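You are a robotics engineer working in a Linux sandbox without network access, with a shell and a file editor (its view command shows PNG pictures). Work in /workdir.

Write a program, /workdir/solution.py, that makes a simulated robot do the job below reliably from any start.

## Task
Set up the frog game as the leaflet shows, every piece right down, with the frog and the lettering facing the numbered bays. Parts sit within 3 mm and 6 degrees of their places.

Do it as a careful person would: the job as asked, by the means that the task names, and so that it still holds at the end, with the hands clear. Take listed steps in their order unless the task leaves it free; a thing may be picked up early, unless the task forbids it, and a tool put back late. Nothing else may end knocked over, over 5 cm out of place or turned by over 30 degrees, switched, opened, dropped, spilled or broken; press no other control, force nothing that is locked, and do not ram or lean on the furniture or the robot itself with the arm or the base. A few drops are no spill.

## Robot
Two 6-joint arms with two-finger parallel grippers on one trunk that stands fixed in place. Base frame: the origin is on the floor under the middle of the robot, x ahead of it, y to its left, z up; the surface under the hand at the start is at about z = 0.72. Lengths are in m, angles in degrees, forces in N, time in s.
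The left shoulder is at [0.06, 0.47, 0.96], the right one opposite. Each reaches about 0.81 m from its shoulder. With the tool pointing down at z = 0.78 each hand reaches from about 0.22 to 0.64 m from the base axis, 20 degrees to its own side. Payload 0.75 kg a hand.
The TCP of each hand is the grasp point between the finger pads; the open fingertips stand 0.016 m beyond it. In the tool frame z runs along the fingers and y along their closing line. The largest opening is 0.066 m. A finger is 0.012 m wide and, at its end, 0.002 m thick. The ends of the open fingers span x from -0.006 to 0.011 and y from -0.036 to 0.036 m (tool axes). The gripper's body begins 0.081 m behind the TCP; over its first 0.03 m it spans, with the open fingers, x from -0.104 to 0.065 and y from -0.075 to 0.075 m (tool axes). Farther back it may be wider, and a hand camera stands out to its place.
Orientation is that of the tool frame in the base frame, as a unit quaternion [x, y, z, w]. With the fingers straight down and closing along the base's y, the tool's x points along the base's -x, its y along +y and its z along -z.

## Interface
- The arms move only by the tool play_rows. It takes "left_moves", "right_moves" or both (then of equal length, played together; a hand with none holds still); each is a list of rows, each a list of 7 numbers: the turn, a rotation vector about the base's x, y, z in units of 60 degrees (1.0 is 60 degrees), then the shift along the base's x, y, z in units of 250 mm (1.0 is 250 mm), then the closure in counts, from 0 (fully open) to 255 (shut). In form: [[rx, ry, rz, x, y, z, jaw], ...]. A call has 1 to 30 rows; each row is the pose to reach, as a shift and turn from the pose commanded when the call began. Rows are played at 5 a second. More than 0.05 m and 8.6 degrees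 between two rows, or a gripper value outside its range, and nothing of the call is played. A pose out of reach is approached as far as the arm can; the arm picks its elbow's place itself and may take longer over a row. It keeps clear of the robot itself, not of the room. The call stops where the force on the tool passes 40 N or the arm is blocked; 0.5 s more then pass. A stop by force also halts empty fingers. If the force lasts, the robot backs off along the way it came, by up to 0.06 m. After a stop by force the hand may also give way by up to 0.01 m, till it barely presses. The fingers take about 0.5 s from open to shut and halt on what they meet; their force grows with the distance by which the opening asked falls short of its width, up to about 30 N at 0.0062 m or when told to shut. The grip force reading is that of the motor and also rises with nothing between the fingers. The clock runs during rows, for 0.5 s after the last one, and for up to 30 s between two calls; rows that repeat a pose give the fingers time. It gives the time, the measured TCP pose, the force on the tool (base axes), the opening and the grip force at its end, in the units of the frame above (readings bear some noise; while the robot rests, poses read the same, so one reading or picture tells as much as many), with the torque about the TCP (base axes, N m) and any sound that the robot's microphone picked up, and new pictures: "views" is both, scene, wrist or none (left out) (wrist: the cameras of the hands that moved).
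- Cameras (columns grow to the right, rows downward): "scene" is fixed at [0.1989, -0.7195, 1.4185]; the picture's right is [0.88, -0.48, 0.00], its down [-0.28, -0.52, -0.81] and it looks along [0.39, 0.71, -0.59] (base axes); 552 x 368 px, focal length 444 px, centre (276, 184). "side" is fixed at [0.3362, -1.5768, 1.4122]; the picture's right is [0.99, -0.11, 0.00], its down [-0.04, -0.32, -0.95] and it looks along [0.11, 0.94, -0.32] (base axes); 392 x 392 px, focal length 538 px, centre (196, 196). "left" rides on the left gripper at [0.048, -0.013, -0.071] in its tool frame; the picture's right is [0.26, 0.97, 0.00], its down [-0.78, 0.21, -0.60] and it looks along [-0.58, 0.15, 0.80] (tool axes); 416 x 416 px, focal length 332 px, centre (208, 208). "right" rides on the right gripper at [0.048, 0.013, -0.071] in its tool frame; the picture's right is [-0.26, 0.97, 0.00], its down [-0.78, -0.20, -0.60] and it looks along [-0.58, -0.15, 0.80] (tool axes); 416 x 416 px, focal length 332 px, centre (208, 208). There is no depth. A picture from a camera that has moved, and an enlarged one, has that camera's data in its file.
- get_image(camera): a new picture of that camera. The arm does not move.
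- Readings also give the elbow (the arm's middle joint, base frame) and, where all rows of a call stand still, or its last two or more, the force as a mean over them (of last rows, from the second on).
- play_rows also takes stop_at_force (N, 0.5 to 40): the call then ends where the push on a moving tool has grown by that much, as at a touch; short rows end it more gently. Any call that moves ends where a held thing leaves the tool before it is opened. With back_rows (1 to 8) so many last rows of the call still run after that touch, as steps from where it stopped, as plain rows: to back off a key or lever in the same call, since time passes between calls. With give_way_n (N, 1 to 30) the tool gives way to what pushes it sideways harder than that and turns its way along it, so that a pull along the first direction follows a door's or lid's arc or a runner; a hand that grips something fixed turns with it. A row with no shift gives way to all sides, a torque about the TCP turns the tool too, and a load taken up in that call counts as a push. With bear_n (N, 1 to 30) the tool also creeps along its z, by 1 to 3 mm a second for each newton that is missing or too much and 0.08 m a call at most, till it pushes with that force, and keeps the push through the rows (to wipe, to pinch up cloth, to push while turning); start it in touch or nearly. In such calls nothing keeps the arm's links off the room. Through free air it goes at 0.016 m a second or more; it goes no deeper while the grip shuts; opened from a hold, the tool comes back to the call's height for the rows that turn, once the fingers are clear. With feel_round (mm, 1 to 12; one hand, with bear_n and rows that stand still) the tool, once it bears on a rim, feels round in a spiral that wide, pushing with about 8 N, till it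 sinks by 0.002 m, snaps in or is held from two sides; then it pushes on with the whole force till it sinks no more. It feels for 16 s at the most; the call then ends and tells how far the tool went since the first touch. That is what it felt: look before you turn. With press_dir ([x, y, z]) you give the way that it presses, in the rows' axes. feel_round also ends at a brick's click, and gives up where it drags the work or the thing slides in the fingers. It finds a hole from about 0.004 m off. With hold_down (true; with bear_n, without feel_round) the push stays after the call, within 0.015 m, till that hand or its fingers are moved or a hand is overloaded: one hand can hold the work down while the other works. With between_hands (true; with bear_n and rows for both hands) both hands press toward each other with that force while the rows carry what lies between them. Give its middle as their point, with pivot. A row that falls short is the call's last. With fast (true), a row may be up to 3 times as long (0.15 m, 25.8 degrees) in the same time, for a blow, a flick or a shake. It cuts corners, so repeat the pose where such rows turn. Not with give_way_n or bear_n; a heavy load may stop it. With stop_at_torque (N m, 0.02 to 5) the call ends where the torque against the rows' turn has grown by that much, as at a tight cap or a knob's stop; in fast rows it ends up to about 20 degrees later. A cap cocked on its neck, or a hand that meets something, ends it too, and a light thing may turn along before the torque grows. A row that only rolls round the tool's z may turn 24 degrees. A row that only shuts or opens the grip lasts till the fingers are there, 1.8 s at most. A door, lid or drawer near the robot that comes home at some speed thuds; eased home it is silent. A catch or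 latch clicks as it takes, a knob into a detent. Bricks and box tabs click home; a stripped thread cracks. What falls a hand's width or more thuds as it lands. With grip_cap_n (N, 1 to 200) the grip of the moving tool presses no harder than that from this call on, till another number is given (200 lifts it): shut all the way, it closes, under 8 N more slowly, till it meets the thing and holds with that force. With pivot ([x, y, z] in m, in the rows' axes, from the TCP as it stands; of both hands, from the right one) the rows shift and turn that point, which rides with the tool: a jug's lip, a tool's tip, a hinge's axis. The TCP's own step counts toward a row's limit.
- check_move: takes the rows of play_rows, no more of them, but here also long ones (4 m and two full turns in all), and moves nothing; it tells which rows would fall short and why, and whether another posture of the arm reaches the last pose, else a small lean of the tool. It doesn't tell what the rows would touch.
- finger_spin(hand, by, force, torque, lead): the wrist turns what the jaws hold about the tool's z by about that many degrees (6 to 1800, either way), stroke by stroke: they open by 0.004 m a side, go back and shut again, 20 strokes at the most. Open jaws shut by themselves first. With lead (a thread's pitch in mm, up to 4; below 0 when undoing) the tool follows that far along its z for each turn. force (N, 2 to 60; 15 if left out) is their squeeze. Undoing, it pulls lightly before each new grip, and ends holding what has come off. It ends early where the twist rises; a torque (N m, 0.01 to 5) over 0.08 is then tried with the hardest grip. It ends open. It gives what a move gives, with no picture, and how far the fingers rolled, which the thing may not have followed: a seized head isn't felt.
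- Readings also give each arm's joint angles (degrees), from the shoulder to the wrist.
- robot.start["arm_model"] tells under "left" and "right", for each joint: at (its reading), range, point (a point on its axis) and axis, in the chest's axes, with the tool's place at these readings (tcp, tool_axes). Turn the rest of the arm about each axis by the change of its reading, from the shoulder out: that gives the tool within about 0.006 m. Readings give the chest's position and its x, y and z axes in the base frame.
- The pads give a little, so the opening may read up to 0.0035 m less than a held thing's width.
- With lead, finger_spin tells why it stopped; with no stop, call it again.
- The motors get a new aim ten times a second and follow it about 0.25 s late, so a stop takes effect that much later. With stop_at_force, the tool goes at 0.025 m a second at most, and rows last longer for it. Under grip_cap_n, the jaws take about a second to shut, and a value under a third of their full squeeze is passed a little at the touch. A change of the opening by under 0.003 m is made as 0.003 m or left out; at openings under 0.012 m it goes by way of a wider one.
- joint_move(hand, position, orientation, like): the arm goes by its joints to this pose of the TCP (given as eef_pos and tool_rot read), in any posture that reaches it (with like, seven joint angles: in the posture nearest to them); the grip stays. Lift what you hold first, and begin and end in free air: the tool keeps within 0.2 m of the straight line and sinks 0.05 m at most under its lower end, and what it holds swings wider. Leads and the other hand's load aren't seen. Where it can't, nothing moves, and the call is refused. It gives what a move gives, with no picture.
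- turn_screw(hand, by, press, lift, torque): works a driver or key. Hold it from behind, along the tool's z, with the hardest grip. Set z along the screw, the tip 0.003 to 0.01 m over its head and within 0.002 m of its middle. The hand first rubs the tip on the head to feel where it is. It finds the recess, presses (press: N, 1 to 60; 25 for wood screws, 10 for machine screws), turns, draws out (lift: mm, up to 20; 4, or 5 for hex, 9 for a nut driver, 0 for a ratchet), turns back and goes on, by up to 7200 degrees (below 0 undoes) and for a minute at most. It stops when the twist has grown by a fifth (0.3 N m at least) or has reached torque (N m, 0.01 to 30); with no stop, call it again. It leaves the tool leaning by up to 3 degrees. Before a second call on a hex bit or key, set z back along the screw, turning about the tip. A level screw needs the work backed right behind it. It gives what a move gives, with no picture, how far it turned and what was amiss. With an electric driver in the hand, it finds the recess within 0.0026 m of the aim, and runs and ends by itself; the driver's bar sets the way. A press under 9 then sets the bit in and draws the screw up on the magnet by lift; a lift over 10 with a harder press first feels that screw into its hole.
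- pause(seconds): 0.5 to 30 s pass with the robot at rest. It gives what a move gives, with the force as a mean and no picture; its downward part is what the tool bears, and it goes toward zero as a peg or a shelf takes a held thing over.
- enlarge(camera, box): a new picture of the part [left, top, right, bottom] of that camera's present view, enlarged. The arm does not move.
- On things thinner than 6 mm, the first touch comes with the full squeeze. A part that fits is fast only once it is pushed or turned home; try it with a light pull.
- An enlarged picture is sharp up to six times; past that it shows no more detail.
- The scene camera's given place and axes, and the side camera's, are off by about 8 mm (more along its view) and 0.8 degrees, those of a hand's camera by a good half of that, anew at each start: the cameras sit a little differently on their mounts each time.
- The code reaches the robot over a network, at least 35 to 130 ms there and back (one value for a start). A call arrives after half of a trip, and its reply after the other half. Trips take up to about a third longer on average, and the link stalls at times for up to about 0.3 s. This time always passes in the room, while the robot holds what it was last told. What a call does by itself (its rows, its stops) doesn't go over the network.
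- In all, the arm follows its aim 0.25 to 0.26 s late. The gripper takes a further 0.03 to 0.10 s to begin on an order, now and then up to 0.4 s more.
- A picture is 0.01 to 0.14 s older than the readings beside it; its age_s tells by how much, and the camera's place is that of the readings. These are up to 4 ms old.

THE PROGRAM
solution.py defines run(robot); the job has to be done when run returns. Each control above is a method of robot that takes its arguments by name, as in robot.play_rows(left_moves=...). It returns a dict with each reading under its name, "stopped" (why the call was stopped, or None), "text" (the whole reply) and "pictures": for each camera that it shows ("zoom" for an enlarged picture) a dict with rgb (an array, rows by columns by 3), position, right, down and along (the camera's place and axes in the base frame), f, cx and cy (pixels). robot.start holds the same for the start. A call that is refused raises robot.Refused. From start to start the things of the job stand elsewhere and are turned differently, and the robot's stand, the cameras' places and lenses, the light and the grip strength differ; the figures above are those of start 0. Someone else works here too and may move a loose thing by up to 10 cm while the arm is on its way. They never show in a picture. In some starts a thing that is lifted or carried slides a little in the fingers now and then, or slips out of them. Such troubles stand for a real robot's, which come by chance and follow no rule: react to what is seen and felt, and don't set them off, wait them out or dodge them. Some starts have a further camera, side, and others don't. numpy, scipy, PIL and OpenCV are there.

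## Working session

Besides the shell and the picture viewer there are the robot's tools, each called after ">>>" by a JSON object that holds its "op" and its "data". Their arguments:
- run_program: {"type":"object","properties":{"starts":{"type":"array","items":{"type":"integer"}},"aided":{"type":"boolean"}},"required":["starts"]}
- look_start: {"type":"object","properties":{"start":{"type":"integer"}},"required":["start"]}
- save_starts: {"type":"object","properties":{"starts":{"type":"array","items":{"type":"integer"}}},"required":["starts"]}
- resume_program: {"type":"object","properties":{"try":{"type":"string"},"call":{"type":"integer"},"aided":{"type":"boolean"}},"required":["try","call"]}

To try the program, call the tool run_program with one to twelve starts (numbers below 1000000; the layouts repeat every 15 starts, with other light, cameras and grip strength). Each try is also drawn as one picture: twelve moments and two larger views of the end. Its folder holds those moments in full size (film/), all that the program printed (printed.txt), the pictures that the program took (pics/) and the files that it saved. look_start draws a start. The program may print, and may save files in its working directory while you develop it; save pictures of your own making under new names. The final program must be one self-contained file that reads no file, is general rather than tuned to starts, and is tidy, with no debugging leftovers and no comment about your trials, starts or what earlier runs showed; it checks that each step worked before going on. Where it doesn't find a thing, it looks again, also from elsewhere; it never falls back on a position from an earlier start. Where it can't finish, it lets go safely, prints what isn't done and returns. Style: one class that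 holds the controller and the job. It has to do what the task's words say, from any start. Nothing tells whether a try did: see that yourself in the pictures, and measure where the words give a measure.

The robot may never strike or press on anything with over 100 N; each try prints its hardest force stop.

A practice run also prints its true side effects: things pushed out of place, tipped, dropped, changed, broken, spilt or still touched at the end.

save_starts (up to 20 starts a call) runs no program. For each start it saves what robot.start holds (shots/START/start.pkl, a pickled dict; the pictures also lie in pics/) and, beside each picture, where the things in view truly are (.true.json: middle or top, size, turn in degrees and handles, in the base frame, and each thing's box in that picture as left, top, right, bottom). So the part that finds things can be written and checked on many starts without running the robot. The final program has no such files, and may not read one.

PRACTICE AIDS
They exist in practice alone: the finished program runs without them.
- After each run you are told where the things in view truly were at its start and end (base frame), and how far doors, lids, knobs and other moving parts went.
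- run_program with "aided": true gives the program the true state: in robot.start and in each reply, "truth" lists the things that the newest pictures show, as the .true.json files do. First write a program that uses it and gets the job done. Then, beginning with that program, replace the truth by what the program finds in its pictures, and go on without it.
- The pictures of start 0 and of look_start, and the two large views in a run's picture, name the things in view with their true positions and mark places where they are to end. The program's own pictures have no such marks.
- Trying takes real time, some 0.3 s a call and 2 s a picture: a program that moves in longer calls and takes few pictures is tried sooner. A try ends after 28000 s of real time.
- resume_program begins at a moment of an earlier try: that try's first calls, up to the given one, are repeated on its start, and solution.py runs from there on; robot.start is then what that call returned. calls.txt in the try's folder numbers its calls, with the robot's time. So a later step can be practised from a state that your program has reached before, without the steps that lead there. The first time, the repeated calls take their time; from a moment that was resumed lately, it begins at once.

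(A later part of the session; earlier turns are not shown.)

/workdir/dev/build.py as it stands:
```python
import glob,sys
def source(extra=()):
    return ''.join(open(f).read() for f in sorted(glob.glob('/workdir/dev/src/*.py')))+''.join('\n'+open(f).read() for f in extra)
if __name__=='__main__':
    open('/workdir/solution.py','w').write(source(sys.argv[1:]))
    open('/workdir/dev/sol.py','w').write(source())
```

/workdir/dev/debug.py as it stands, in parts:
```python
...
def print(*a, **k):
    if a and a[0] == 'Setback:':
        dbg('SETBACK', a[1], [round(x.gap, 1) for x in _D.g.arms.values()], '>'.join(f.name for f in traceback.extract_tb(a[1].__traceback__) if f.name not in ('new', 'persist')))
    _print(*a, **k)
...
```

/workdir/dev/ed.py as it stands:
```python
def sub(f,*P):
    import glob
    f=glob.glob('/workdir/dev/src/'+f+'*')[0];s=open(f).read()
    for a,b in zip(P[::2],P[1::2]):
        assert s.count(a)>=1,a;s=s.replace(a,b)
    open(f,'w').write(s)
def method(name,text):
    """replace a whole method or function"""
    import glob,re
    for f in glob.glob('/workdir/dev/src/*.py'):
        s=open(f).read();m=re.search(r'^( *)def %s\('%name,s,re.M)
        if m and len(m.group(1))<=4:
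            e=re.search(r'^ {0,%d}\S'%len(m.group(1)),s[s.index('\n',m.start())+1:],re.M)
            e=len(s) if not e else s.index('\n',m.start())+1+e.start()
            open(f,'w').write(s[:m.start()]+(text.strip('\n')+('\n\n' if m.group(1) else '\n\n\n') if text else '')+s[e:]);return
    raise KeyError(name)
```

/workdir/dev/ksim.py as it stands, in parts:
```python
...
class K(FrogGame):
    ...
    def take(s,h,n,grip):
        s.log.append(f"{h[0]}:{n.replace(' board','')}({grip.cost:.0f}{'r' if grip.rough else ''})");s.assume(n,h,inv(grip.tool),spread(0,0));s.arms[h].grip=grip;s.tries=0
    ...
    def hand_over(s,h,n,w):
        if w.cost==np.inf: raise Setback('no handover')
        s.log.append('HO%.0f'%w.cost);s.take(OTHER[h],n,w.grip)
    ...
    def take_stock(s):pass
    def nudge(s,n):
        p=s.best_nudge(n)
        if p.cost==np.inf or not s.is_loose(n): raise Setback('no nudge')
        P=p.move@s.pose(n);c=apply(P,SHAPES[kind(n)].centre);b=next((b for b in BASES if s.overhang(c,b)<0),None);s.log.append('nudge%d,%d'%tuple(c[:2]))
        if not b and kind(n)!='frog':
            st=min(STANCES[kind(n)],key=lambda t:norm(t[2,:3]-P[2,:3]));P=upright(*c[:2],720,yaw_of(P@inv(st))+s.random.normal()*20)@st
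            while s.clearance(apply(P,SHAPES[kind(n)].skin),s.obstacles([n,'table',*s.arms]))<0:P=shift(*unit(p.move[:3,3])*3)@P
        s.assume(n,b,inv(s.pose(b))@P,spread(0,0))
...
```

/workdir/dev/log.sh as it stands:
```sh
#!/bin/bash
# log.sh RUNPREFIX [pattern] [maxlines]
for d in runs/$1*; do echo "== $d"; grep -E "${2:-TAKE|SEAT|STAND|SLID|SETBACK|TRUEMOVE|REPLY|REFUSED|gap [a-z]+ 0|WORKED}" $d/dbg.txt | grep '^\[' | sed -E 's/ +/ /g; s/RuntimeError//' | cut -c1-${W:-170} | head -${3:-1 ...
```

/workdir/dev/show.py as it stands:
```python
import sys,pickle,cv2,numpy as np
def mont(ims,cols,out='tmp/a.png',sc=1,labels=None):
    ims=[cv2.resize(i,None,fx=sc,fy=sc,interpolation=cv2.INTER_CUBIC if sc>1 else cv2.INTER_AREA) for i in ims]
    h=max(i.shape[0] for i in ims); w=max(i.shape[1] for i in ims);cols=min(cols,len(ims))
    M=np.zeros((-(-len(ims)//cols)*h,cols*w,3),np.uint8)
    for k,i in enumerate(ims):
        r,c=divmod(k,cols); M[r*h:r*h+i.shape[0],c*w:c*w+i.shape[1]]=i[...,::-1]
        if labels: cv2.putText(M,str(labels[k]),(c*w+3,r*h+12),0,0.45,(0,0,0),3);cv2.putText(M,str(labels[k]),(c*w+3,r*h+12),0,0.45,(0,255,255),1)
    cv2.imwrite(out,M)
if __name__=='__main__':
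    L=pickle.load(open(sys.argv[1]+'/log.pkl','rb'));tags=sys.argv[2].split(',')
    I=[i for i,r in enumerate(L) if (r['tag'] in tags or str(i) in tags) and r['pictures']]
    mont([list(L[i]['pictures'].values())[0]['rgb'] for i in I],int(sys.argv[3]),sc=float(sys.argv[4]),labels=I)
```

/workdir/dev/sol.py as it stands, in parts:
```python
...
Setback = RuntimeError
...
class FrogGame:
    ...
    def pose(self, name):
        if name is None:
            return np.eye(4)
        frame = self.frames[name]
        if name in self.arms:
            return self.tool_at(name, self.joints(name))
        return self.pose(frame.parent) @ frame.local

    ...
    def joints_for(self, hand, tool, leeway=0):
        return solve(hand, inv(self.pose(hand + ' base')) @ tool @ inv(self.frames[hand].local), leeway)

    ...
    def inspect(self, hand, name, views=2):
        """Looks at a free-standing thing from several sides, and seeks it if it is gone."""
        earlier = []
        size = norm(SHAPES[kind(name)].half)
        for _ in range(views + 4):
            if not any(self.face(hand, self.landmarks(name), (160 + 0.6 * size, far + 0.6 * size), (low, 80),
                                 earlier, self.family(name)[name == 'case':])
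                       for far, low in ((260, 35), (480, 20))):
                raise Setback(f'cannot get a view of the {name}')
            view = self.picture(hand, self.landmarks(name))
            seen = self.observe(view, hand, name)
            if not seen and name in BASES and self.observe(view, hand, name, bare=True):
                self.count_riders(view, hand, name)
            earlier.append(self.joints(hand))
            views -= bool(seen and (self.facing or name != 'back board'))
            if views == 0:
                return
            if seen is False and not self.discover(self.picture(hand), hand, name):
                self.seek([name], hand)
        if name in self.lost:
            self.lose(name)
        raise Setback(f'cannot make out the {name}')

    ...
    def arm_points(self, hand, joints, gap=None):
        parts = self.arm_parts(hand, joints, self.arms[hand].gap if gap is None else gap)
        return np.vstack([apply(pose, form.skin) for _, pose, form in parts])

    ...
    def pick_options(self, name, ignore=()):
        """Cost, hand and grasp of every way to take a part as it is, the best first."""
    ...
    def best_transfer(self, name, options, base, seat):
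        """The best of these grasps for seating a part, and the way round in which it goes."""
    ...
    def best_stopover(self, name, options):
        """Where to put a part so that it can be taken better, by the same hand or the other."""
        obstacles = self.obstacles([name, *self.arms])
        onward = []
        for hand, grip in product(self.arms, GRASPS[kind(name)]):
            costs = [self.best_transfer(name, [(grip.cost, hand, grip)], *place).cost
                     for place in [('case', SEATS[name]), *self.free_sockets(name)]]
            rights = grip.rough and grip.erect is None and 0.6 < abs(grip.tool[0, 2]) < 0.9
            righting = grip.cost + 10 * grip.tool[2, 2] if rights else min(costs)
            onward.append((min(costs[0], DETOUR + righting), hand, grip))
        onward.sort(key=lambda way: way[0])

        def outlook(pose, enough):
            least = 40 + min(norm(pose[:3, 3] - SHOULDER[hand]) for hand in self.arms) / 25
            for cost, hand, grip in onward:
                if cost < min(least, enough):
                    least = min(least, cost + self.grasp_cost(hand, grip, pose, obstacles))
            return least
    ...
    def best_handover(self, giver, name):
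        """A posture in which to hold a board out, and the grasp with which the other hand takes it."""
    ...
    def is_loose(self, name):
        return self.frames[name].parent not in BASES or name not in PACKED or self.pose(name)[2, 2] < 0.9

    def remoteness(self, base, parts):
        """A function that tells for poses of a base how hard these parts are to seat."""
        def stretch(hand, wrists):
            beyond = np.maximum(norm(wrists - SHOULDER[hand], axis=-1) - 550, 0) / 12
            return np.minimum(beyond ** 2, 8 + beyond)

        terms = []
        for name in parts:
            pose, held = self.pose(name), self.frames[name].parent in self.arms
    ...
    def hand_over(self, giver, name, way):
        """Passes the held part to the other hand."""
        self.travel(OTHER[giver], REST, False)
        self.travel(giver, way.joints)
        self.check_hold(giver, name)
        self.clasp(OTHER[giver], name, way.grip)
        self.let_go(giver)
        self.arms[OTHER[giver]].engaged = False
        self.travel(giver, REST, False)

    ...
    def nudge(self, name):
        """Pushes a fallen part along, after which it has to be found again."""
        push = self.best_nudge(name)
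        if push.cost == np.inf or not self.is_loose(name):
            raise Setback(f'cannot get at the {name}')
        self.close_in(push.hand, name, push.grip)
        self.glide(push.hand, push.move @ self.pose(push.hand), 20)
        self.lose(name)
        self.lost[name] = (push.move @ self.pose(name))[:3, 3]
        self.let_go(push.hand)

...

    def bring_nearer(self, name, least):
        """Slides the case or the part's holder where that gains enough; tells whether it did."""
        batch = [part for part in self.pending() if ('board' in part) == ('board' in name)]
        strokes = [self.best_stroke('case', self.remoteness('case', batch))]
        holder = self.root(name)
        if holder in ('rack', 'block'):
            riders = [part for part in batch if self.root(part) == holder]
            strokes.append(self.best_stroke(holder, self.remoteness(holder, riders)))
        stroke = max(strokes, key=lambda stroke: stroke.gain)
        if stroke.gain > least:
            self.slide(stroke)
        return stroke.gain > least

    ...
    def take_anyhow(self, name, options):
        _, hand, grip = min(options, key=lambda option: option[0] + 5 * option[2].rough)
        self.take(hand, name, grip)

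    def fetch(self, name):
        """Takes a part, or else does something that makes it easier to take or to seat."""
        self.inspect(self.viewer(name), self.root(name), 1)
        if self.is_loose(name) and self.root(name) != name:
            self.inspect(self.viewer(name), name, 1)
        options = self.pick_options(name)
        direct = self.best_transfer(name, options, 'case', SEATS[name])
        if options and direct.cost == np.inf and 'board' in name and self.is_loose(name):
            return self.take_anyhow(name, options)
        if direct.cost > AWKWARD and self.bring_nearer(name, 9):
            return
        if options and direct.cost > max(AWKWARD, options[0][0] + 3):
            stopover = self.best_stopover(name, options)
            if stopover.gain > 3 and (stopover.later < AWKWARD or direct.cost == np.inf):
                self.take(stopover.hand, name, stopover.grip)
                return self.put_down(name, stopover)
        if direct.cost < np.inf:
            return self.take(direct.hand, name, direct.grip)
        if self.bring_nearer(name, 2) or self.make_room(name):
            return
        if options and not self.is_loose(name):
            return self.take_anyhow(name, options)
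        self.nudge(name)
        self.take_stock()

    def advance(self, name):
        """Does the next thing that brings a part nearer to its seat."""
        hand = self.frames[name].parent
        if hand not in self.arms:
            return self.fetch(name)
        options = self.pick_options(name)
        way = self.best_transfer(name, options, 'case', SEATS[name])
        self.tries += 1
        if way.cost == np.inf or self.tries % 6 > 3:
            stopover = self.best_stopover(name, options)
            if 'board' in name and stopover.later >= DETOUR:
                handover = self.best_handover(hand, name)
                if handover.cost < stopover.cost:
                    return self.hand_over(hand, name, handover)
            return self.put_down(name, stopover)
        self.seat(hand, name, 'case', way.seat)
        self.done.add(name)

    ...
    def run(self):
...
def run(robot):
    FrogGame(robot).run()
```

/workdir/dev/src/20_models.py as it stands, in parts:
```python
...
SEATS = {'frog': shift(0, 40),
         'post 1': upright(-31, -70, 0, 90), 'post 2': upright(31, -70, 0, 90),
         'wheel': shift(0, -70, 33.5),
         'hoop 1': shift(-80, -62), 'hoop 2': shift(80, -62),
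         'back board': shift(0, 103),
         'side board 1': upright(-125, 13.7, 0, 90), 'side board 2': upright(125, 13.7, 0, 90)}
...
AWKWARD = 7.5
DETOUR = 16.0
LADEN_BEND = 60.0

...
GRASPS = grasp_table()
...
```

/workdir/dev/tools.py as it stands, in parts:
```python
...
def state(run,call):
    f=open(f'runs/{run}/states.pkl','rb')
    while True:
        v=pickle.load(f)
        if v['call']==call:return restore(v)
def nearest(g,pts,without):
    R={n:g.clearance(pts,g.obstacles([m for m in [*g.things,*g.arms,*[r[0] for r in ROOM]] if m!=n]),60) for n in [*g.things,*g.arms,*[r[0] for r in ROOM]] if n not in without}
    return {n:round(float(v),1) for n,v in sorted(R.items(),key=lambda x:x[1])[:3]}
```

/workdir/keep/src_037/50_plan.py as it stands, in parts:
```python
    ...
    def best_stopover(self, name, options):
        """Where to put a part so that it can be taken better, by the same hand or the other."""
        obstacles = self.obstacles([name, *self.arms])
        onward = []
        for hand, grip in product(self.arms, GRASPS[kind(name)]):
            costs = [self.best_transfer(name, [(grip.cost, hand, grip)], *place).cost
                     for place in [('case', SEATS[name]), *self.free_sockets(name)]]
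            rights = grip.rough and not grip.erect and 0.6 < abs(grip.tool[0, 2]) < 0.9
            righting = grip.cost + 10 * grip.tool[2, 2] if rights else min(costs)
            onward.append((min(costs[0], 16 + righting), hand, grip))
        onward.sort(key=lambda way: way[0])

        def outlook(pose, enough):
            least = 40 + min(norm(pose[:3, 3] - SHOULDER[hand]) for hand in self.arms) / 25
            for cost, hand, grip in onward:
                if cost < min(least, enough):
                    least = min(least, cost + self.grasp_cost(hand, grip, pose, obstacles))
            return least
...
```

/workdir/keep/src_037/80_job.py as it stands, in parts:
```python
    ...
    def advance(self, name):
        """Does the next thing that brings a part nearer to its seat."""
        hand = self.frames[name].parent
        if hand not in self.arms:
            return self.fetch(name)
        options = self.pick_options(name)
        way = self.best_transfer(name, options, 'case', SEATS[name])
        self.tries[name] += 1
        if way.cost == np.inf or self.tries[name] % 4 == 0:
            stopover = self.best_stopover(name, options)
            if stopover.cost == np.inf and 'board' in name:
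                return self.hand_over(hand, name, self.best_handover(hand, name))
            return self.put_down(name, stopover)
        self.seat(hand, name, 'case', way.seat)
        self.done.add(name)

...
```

```bash
cd /workdir && sed -i 's/lost={},facing=0/lost={},facing=1/' dev/debug.py && grep -n "def take_anyhow" dev/src/80_job.py && echo "RESUME=('035_start208',352)" > dev/xr.py && python3 dev/build.py dev/debug.py dev/xr.py && (OMP_NUM_THREADS=1 timeout 550 python3 dev/ksim.py 0 1 2 3 4 5 6 7 > tmp/k1.txt 2>&1 &) ; sleep 5; cd /workdir; OMP_NUM_THREADS=1 timeout 540 python3 dev/ksim.py 8 9 10 11 12 13 14 > tmp/k2.txt 2>&1; cat tmp/k1.txt tmp/k2.txt | cut -c1-330
```

```text
78:    def take_anyhow(self, name, options):
The game is set up.
0 [l pull case 356,19,14] r:frog(12r) stand574,-402 r:frog(1) r:post 2(0) r:post 1(0) r:wheel(4) r:hoop 2(1) r:hoop 1(0) l:back(0) l:side 2(0) l:side 1(0) [l pull case 503,90,3] {'case': 0} 7
The game is set up.
1 r:frog(1) r:post 2(4) r:post 1(1) r:wheel(1) [l pull case 357,-110,112] r:hoop 2(0) r:hoop 1(0) [l pull rack 523,423,-85] l:back(1) [l pull case 346,138,107] l:side 1(0) l:side 2(0) [l push rack 642,427,-82] [l pull case 444,-8,79] [r pull case 467,-44,84] {'case': 3, 'rack': 133} 8
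The game is set up.
2 [r pull case 488,-12,-93] [l pull case 410,-27,-89] r:frog(1) r:post 1(0) r:post 2(0) r:wheel(4) r:hoop 1(1) r:hoop 2(0) [r pull case 334,66,-101] l:back(1) l:side 2(1) l:side 1(0) [r pull case 428,-10,-75] [l push case 538,-1,-85] {'case': 21} 10
The game is set up.
3 [l pull case 350,-14,12] r:frog(3r) stand602,-399 r:frog(1) r:post 2(0) r:post 1(0) r:wheel(4) r:hoop 2(0) r:hoop 1(0) l:back(0) l:side 2(1) l:side 1(0) [r pull case 491,60,9] [l push case 553,45,4] {'case': 13} 10
The game is set up.
4 [l pull case 343,47,-174] r:frog(0) r:post 1(1) r:post 2(1) r:wheel(5) r:hoop 1(1) via case l:hoop 1(0) r:hoop 2(1) l:back(3) l:side 1(1) l:side 2(0) [l pull case 387,69,-176] {'case': 7} 13
The game is set up.
5 r:frog(1) r:post 2(0) r:post 1(0) r:wheel(1) r:hoop 2(1) r:hoop 1(0) l:back(6) [l pull case 367,180,-16] l:side 2(1) l:side 1(3) [l pull case 373,-11,14] {'case': 0} 4
The game is set up.
6 [l pull case 360,37,-160] r:frog(1) [l pull case 356,14,-164] r:post 1(1) r:post 2(1) r:wheel(0) r:hoop 1(3) r:hoop 2(0) [l pull rack 534,457,-86] [l pull case 328,118,179] l:back(0) l:side 1(0) l:side 2(0) [l push rack 620,475,-71] [l push rack 655,466,-76] [l push rack 704,453,-85] [l pull case 480,89,-172] {'case': 8, 'rack
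The game is set up.
7 [l pull case 467,38,-94] l:frog(1) r:post 1(3) r:post 2(1) r:wheel(4) r:hoop 1(3) r:hoop 2(0) [r pull case 354,115,-113] l:back(0) l:side 2(0) l:side 1(0) [r pull case 482,22,-77] [l pull case 546,38,-93] {'case': 1} 8
The game is set up.
8 l:frog(4) [r pull case 342,17,-97] [r pull block 543,-257,-77] r:post 1(0) r:post 2(0) [l pull case 312,170,-88] [l pull case 327,24,-81] [r pull case 306,176,-90] [l pull case 319,20,-84] [l pull case 330,-138,-102] l:wheel(4) r:hoop 1(0) r:hoop 2(0) [r pull case 311,97,-92] l:back(0) l:side 2(0) l:side 1(0) [r push block 565
The game is set up.
9 [r pull case 420,123,66] [l pull case 317,105,86] [l pull case 305,87,90] r:frog(0) stand283,-176 l:frog(3) r:post 2(4) r:post 1(2) r:wheel(3) r:hoop 2(0) via case l:hoop 2(0) r:hoop 1(0) l:back(1) l:side 1(0) l:side 2(0) [l pull case 488,141,120] [l push case 513,117,124] {'case': 44} 26
The game is set up.
10 [l pull case 347,37,175] r:frog(3r) stand618,-441 r:frog(0) r:post 1(1) r:post 2(1) r:wheel(1) [r pull block 557,-309,-123] [r pull case 383,-131,149] r:hoop 1(0) r:hoop 2(0) [r pull case 343,67,180] [l pull rack 551,468,-99] l:back(1) l:side 1(1) l:side 2(0) [l push rack 595,449,-103] [r push block 568,-222,-116] [l pull cas
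The game is set up.
11 [l pull case 343,-8,-86] r:frog(3r) stand672,-413 r:frog(1) r:post 1(0) r:post 2(0) r:wheel(0) r:hoop 1(1) r:hoop 2(0) l:back(1) [r pull case 328,122,-97] l:side 2(0) l:side 1(0) [r pull case 441,26,-67] [l pull case 488,33,-78] {'case': 17} 11
The game is set up.
12 [l pull case 322,28,-89] r:frog(1) r:post 1(1) r:post 2(1) r:wheel(0) r:hoop 1(1) r:hoop 2(0) l:back(0) [l pull case 315,127,-92] l:side 2(0) l:side 1(0) [l pull case 377,54,-105] {'case': 5} 7
The game is set up.
13 [r pull case 412,-93,17] r:frog(0) r:post 2(0) r:post 1(0) r:wheel(4) r:hoop 2(0) r:hoop 1(0) l:back(1) [r push case 367,-28,20] l:side 2(1) l:side 1(0) [r pull case 482,-81,34] {'case': 22} 9
The game is set up.
14 [l pull case 351,62,-73] r:frog(0) stand579,-412 r:frog(3) r:post 1(0) r:post 2(0) r:wheel(0) r:hoop 1(1) r:hoop 2(0) l:back(0) [l pull case 392,122,-88] l:side 2(1) l:side 1(0) [l pull case 495,79,-113] {'case': 19} 12
```

>>> {"op": "resume_program", "data": {"try": "035_start208", "call": 352, "aided": true}}

```text
start 208: the program ran to its end; ended at 1875 s after 375 calls; force stops 0; side effects: none; picture: runs/039_start208/film.png
truly, at the start (base frame, m): frog game case middle [0.495, -0.062, 0.751], turned 21.0 degrees; back board middle [0.446, 0.246, 0.795], turned -102.0 degrees; side board middle [0.392, 0.257, 0.778], turned -102.0 degrees; side board middle [0.338, 0.268, 0.778], turned -102.0 degrees; brass hoop middle [0.449, -0.326, 0.763], turned -91.0 degrees; mill post middle [0.529, -0.302, 0.758], turned -91.0 degrees; brass hoop middle [0.447, -0.416, 0.763], turned -91.0 degrees; mill post middle [0.528, -0.352, 0.758], turned -91.0 degrees; mill wheel middle [0.71, -0.333, 0.735], turned 150.0 degrees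; iron frog middle [0.526, -0.427, 0.773], turned -91.0 degrees; board rack middle [0.392, 0.257, 0.731], turned -102.0 degrees; fittings block middle [0.493, -0.372, 0.731], turned -91.0 degrees
truly, at the end (base frame, m): frog game case middle [0.502, -0.065, 0.751], turned 36.0 degrees; back board middle [0.441, 0.018, 0.834], turned 36.0 degrees; side board middle [0.595, 0.02, 0.817], turned 126.0 degrees; side board middle [0.393, -0.128, 0.817], turned 127.0 degrees; brass hoop middle [0.474, -0.162, 0.802], turned -144.0 degrees; mill post middle [0.519, -0.14, 0.797], turned 37.0 degrees; brass hoop middle [0.603, -0.067, 0.802], turned -144.0 degrees; mill post middle [0.568, -0.102, 0.797], turned 36.0 degrees; mill wheel middle [0.544, -0.12, 0.816], turned -144.0 degrees; iron frog middle [0.482, -0.038, 0.812], turned 36.0 degrees; board rack middle [0.392, 0.257, 0.731], turned -102.0 degrees; fittings block middle [0.493, -0.372, 0.731], turned -91.0 degrees
The game is set up.
calls 727 pics 128 cpu 212
```

```bash
cd /workdir; W=170 dev/log.sh 039 'TAKE|SEAT|STAND|SLID|SETBACK|HANDOVER' 50
```

```text
== runs/039_start208
[418 1070s] TAKE left side board 1 w 9 cost 0.25 z [ 0. -0. -1.] (335.9,268.5,743.0 y-101.5)
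[427 1097s] SEAT left side board 1 rack (335.8,268.5,742.9 y-101.5)
[450 1156s] TAKE left side board 1 w 9 cost 0.25 z [ 0. -0. -1.] (336.1,268.3,742.8 y-101.8)
[459 1179s] SEAT left side board 1 rack (336.2,268.2,742.9 y-101.5)
[482 1235s] TAKE left side board 1 w 9 cost 0.25 z [ 0. 0. -1.] (335.7,269.3,742.8 y-101.6)
[491 1258s] SEAT left side board 1 rack (335.6,269.1,742.8 y-101.4)
[516 1328s] TAKE left side board 1 w 9 cost 0.25 z [ 0. 0. -1.] (335.8,268.7,742.7 y-101.3)
[527 1361s] SEAT left side board 1 rack (335.8,268.6,742.8 y-101.2)
[550 1422s] TAKE left side board 1 w 9 cost 0.25 z [ 0. 0. -1.] (335.3,269.7,743.0 y-101.5)
[559 1447s] SEAT left side board 1 rack (335.4,269.4,742.8 y-101.5)
[581 1504s] TAKE left side board 1 w 9 cost 0.25 z [ 0. 0. -1.] (335.2,269.2,742.7 y-101.7)
[590 1528s] SEAT left side board 1 rack (335.3,268.8,742.8 y-101.6)
[612 1583s] TAKE left side board 1 w 9 cost 0.25 z [ 0. -0. -1.] (335.5,269.3,743.2 y-101.9)
[622 1611s] SEAT left side board 1 rack (335.6,269.1,742.8 y-101.7)
[645 1672s] TAKE left side board 1 w 9 cost 0.41 z [ 0.04 0.17 -0.98] (335.6,268.2,742.8 y-101.9)
[655 1697s] SEAT left side board 1 case (275.7,-70.6,782.1 y117.0)
[682 1774s] SLIDE right case case w 39 at [-74.46 9.82 2.8 ] (392.7,-25.8,782.1 y26.9) -> (481.3,-66.6,782.1 y38.7)
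[699 1817s] SLID (478.4,-57.5,782.0 y43.7)
[702 1822s] SLIDE left case case w 0 at [112. 133.52 4.2 ] (478.2,-57.5,782.0 y43.7) -> (491.2,-72.1,782.0 y39.2)
[715 1852s] SLID (502.4,-64.2,782.0 y36.9)
```

```bash
cd /workdir && grep ADVANCE runs/039_start208/dbg.txt | head -4; cat > tmp/t.py <<'EOF'
import sys;sys.path.insert(0,'dev')
from tools import *
g=state('039_start208',427);n='side board 1'
o=g.pick_options(n);s=g.best_stopover(n,o);print(s.cost,s.later,s.gain)
t=time.time();h=g.best_handover('left',n);print(h.cost,time.time()-t)
for hand in g.arms:
    print(hand,sorted(round(g.best_transfer(n,[(grip.cost,hand,grip)],'case',SEATS[n]).cost,1) for grip in GRASPS['side'])[:5])
    for grip in GRASPS['side']:
        if grip.rough: continue
        tool=g.pose('case')@SEATS[n]@grip.tool;j=g.joints_for(hand,tool,30)
        if j is not None and grip.cost<3: print(round(grip.cost,1),j.round(),nearest(g,g.arm_points(hand,j,25),[n,'left','right']))
EOF
OMP_NUM_THREADS=1 python3 tmp/t.py | cut -c1-150 | head -50
```

```text
[416 1066s] ADVANCE side board 1
[427 1097s] ADVANCE side board 1
[447 1152s] ADVANCE side board 1
[459 1179s] ADVANCE side board 1
16.511162062713804 16.25000060987145 0.0
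inf 14.79186487197876
left [inf, inf, inf, inf, inf]
2.8 [  70.   33.   95.  -19.   13. -156.] {'back board': 0.3, 'case': 15.9, 'block': 15.9}
1.7 [  69.   35.   86.   -6.   29. -169.] {'back board': 10.7, 'case': 34.5, 'block': 34.5}
1.7 [69. 35. 86. -6. 29. 11.] {'back board': -0.2, 'case': 44.0, 'block': 44.0}
0.9 [  69.   39.   75.   -3.   46. -173.] {'back board': 18.8, 'case': 50.4, 'block': 57.4}
0.9 [69. 39. 75. -3. 46.  7.] {'back board': -3.0, 'case': 50.4, 'block': 55.6}
0.4 [  69.   45.   61.   -1.   63. -174.] {'back board': 29.4, 'case': 51.0, 'block': 60.0}
0.4 [69. 45. 61. -1. 63.  6.] {'back board': 2.9, 'case': 51.1, 'block': 60.0}
2.7 [  69.   35.   78.   -1.   57. -173.] {'back board': 0.2, 'case': 53.4, 'block': 53.4}
2.7 [69. 35. 78. -1. 57.  7.] {'back board': 0.2, 'case': 53.4, 'block': 53.4}
0.2 [  68.   55.   42.    0.   83. -175.] {'back board': 43.9, 'case': 52.0, 'block': 60.0}
0.2 [68. 55. 42.  0. 83.  5.] {'back board': 17.9, 'case': 52.0, 'block': 60.0}
right [np.float64(0.3), np.float64(0.3), np.float64(0.4), np.float64(0.4), np.float64(0.4)]
2.8 [ 73.  49.  63. -27.  98. -40.] {'back board': 0.2, 'case': 15.8, 'block': 15.8}
1.7 [ 71.  43.  71. -21.  88. -41.] {'back board': 10.8, 'case': 34.5, 'block': 34.5}
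1.7 [ 71.  43.  71. -21.  88. 139.] {'back board': -0.1, 'case': 44.0, 'block': 44.0}
0.9 [ 69.  37.  78. -16.  78. -43.] {'back board': 18.7, 'case': 50.4, 'block': 57.3}
0.9 [ 69.  37.  78. -16.  78. 137.] {'back board': -3.2, 'case': 50.5, 'block': 55.6}
0.4 [ 66.  33.  85.  -9.  69. -48.] {'back board': 29.4, 'case': 51.0, 'block': 60.0}
0.4 [ 66.  33.  85.  -9.  69. 132.] {'back board': 3.1, 'case': 51.1, 'block': 60.0}
2.7 [ 70.  37.  74.  -8.  75. -45.] {'back board': 0.1, 'case': 53.5, 'block': 53.5}
2.7 [ 70.  37.  74.  -8.  75. 135.] {'back board': 0.2, 'case': 53.4, 'block': 53.4}
0.2 [ 62.  29.  91.  -0.  60. -55.] {'back board': 43.9, 'case': 52.0, 'block': 60.0}
0.2 [ 62.  29.  91.  -0.  60. 125.] {'back board': 18.0, 'case': 52.0, 'block': 60.0}
2.0 [ 57.  27.  98.  -0.  55. -59.] {'hoop 1': 21.5, 'back board': 35.0, 'case': 36.0}
2.0 [ 57.  27.  98.  -0.  55. 121.] {'hoop 1': 21.4, 'case': 36.0, 'frog': 55.2}
0.4 [ 58.  26.  96.  10.  53. -65.] {'case': 51.1, 'back board': 59.1, 'block': 60.0}
0.4 [ 58.  26.  96.  10.  52. 115.] {'back board': 34.9, 'case': 51.0, 'block': 60.0}
2.2 [ 53.  24. 103.  12.  49. -71.] {'hoop 1': 17.6, 'case': 35.1, 'block': 60.0}
2.2 [ 53.  24. 103.  12.  49. 109.] {'hoop 1': 17.5, 'case': 35.0, 'block': 60.0}
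0.9 [ 54.  24. 101.  24.  47. -78.] {'case': 50.5, 'hoop 1': 52.1, 'block': 60.0}
0.9 [ 54.  24. 101.  24.  47. 102.] {'case': 50.4, 'back board': 51.6, 'hoop 1': 55.9}
2.6 [ 49.  23. 107.  26.  45. -86.] {'hoop 1': 12.8, 'case': 34.5, 'block': 60.0}
2.6 [ 49.  23. 107.  26.  45.  94.] {'hoop 1': 12.7, 'case': 34.4, 'block': 60.0}
1.7 [ 51.  24. 105.  40.  45. -94.] {'hoop 1': 37.9, 'case': 50.1, 'block': 60.0}
1.7 [ 50.  24. 106.  40.  45.  86.] {'hoop 1': 47.3, 'case': 50.0, 'block': 60.0}
2.8 [ 47.  25. 109.  56.  46.  69.] {'hoop 1': 36.5, 'case': 49.9, 'block': 60.0}
```

```bash
cd /workdir && cat > tmp/e.py <<'EOF'
import sys;sys.path.insert(0,'dev')
from ed import *
sub('80','''            return self.take_anyhow(name, options)
        if direct.cost > AWKWARD''','''            _, hand, grip = min(options, key=lambda option: option[0] + 5 * option[2].rough)
            return self.take(hand, name, grip)
        if direct.cost > AWKWARD''')
sub('80','''        if options and not self.is_loose(name):
            return self.take_anyhow(name, options)
        self.nudge(name)
        self.take_stock()
''','''        if self.is_loose(name):
            self.nudge(name)
            self.take_stock()
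        elif not any(self.bring_nearer(name, 2, SPAN - less) for less in (60, 120)):
            raise Setback(f'no grasp takes the {name} to its seat')
''')
method('take_anyhow','')
sub('80','''            if 'board' in name and stopover.later >= DETOUR:
                handover = self.best_handover(hand, name)
                if handover.cost < stopover.cost:
                    return self.hand_over(hand, name, handover)
''','''            if stopover.cost == np.inf and 'board' in name:
                return self.hand_over(hand, name, self.best_handover(hand, name))
''')
sub('70','''        """Passes the held part to the other hand."""
''','''        """Passes the held part to the other hand."""
        if way.cost == np.inf:
            raise Setback(f'the other hand cannot take the {name}')
''')
sub('70',' or not self.is_loose(name):\n            raise Setback(f\'cannot get',':\n            raise Setback(f\'cannot get')
sub('50','min(costs[0], DETOUR + righting)','min(costs[0], 16 + righting)')
sub('20','DETOUR = 16.0\n','SPAN = 550.0\n')
sub('50','def remoteness(self, base, parts):','def remoteness(self, base, parts, span=SPAN):','- 550, 0) / 12','- span, 0) / 12')
sub('80','def bring_nearer(self, name, least):','def bring_nearer(self, name, least, span=SPAN):',"self.remoteness('case', batch)","self.remoteness('case', batch, span)","self.remoteness(holder, riders)","self.remoteness(holder, riders, span)")
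EOF
python3 tmp/e.py; cat > tmp/t.py <<'EOF'
import sys;sys.path.insert(0,'dev')
from tools import *
sys.argv=sys.argv[:1]
from ksim import K
g=state('035_start208',352);g.__class__=K;g.log=[];g.lost={};g.tries=0;g.robot=Record(Refused=OSError)
g.run();print(g.log)
EOF
OMP_NUM_THREADS=1 python3 tmp/t.py | cut -c1-350
```

```text
The game is set up.
['[r pull case 414,-3,21]', 'l:side 1(0)', '[r pull case 479,-59,33]']
```

```bash
cd /workdir && python3 dev/build.py dev/debug.py && rm -rf 038_start* && cp -r dev/src keep/src_040 && df -h . | tail -1
```

```text
/dev/vda        252G   11G   71G  14% /
```

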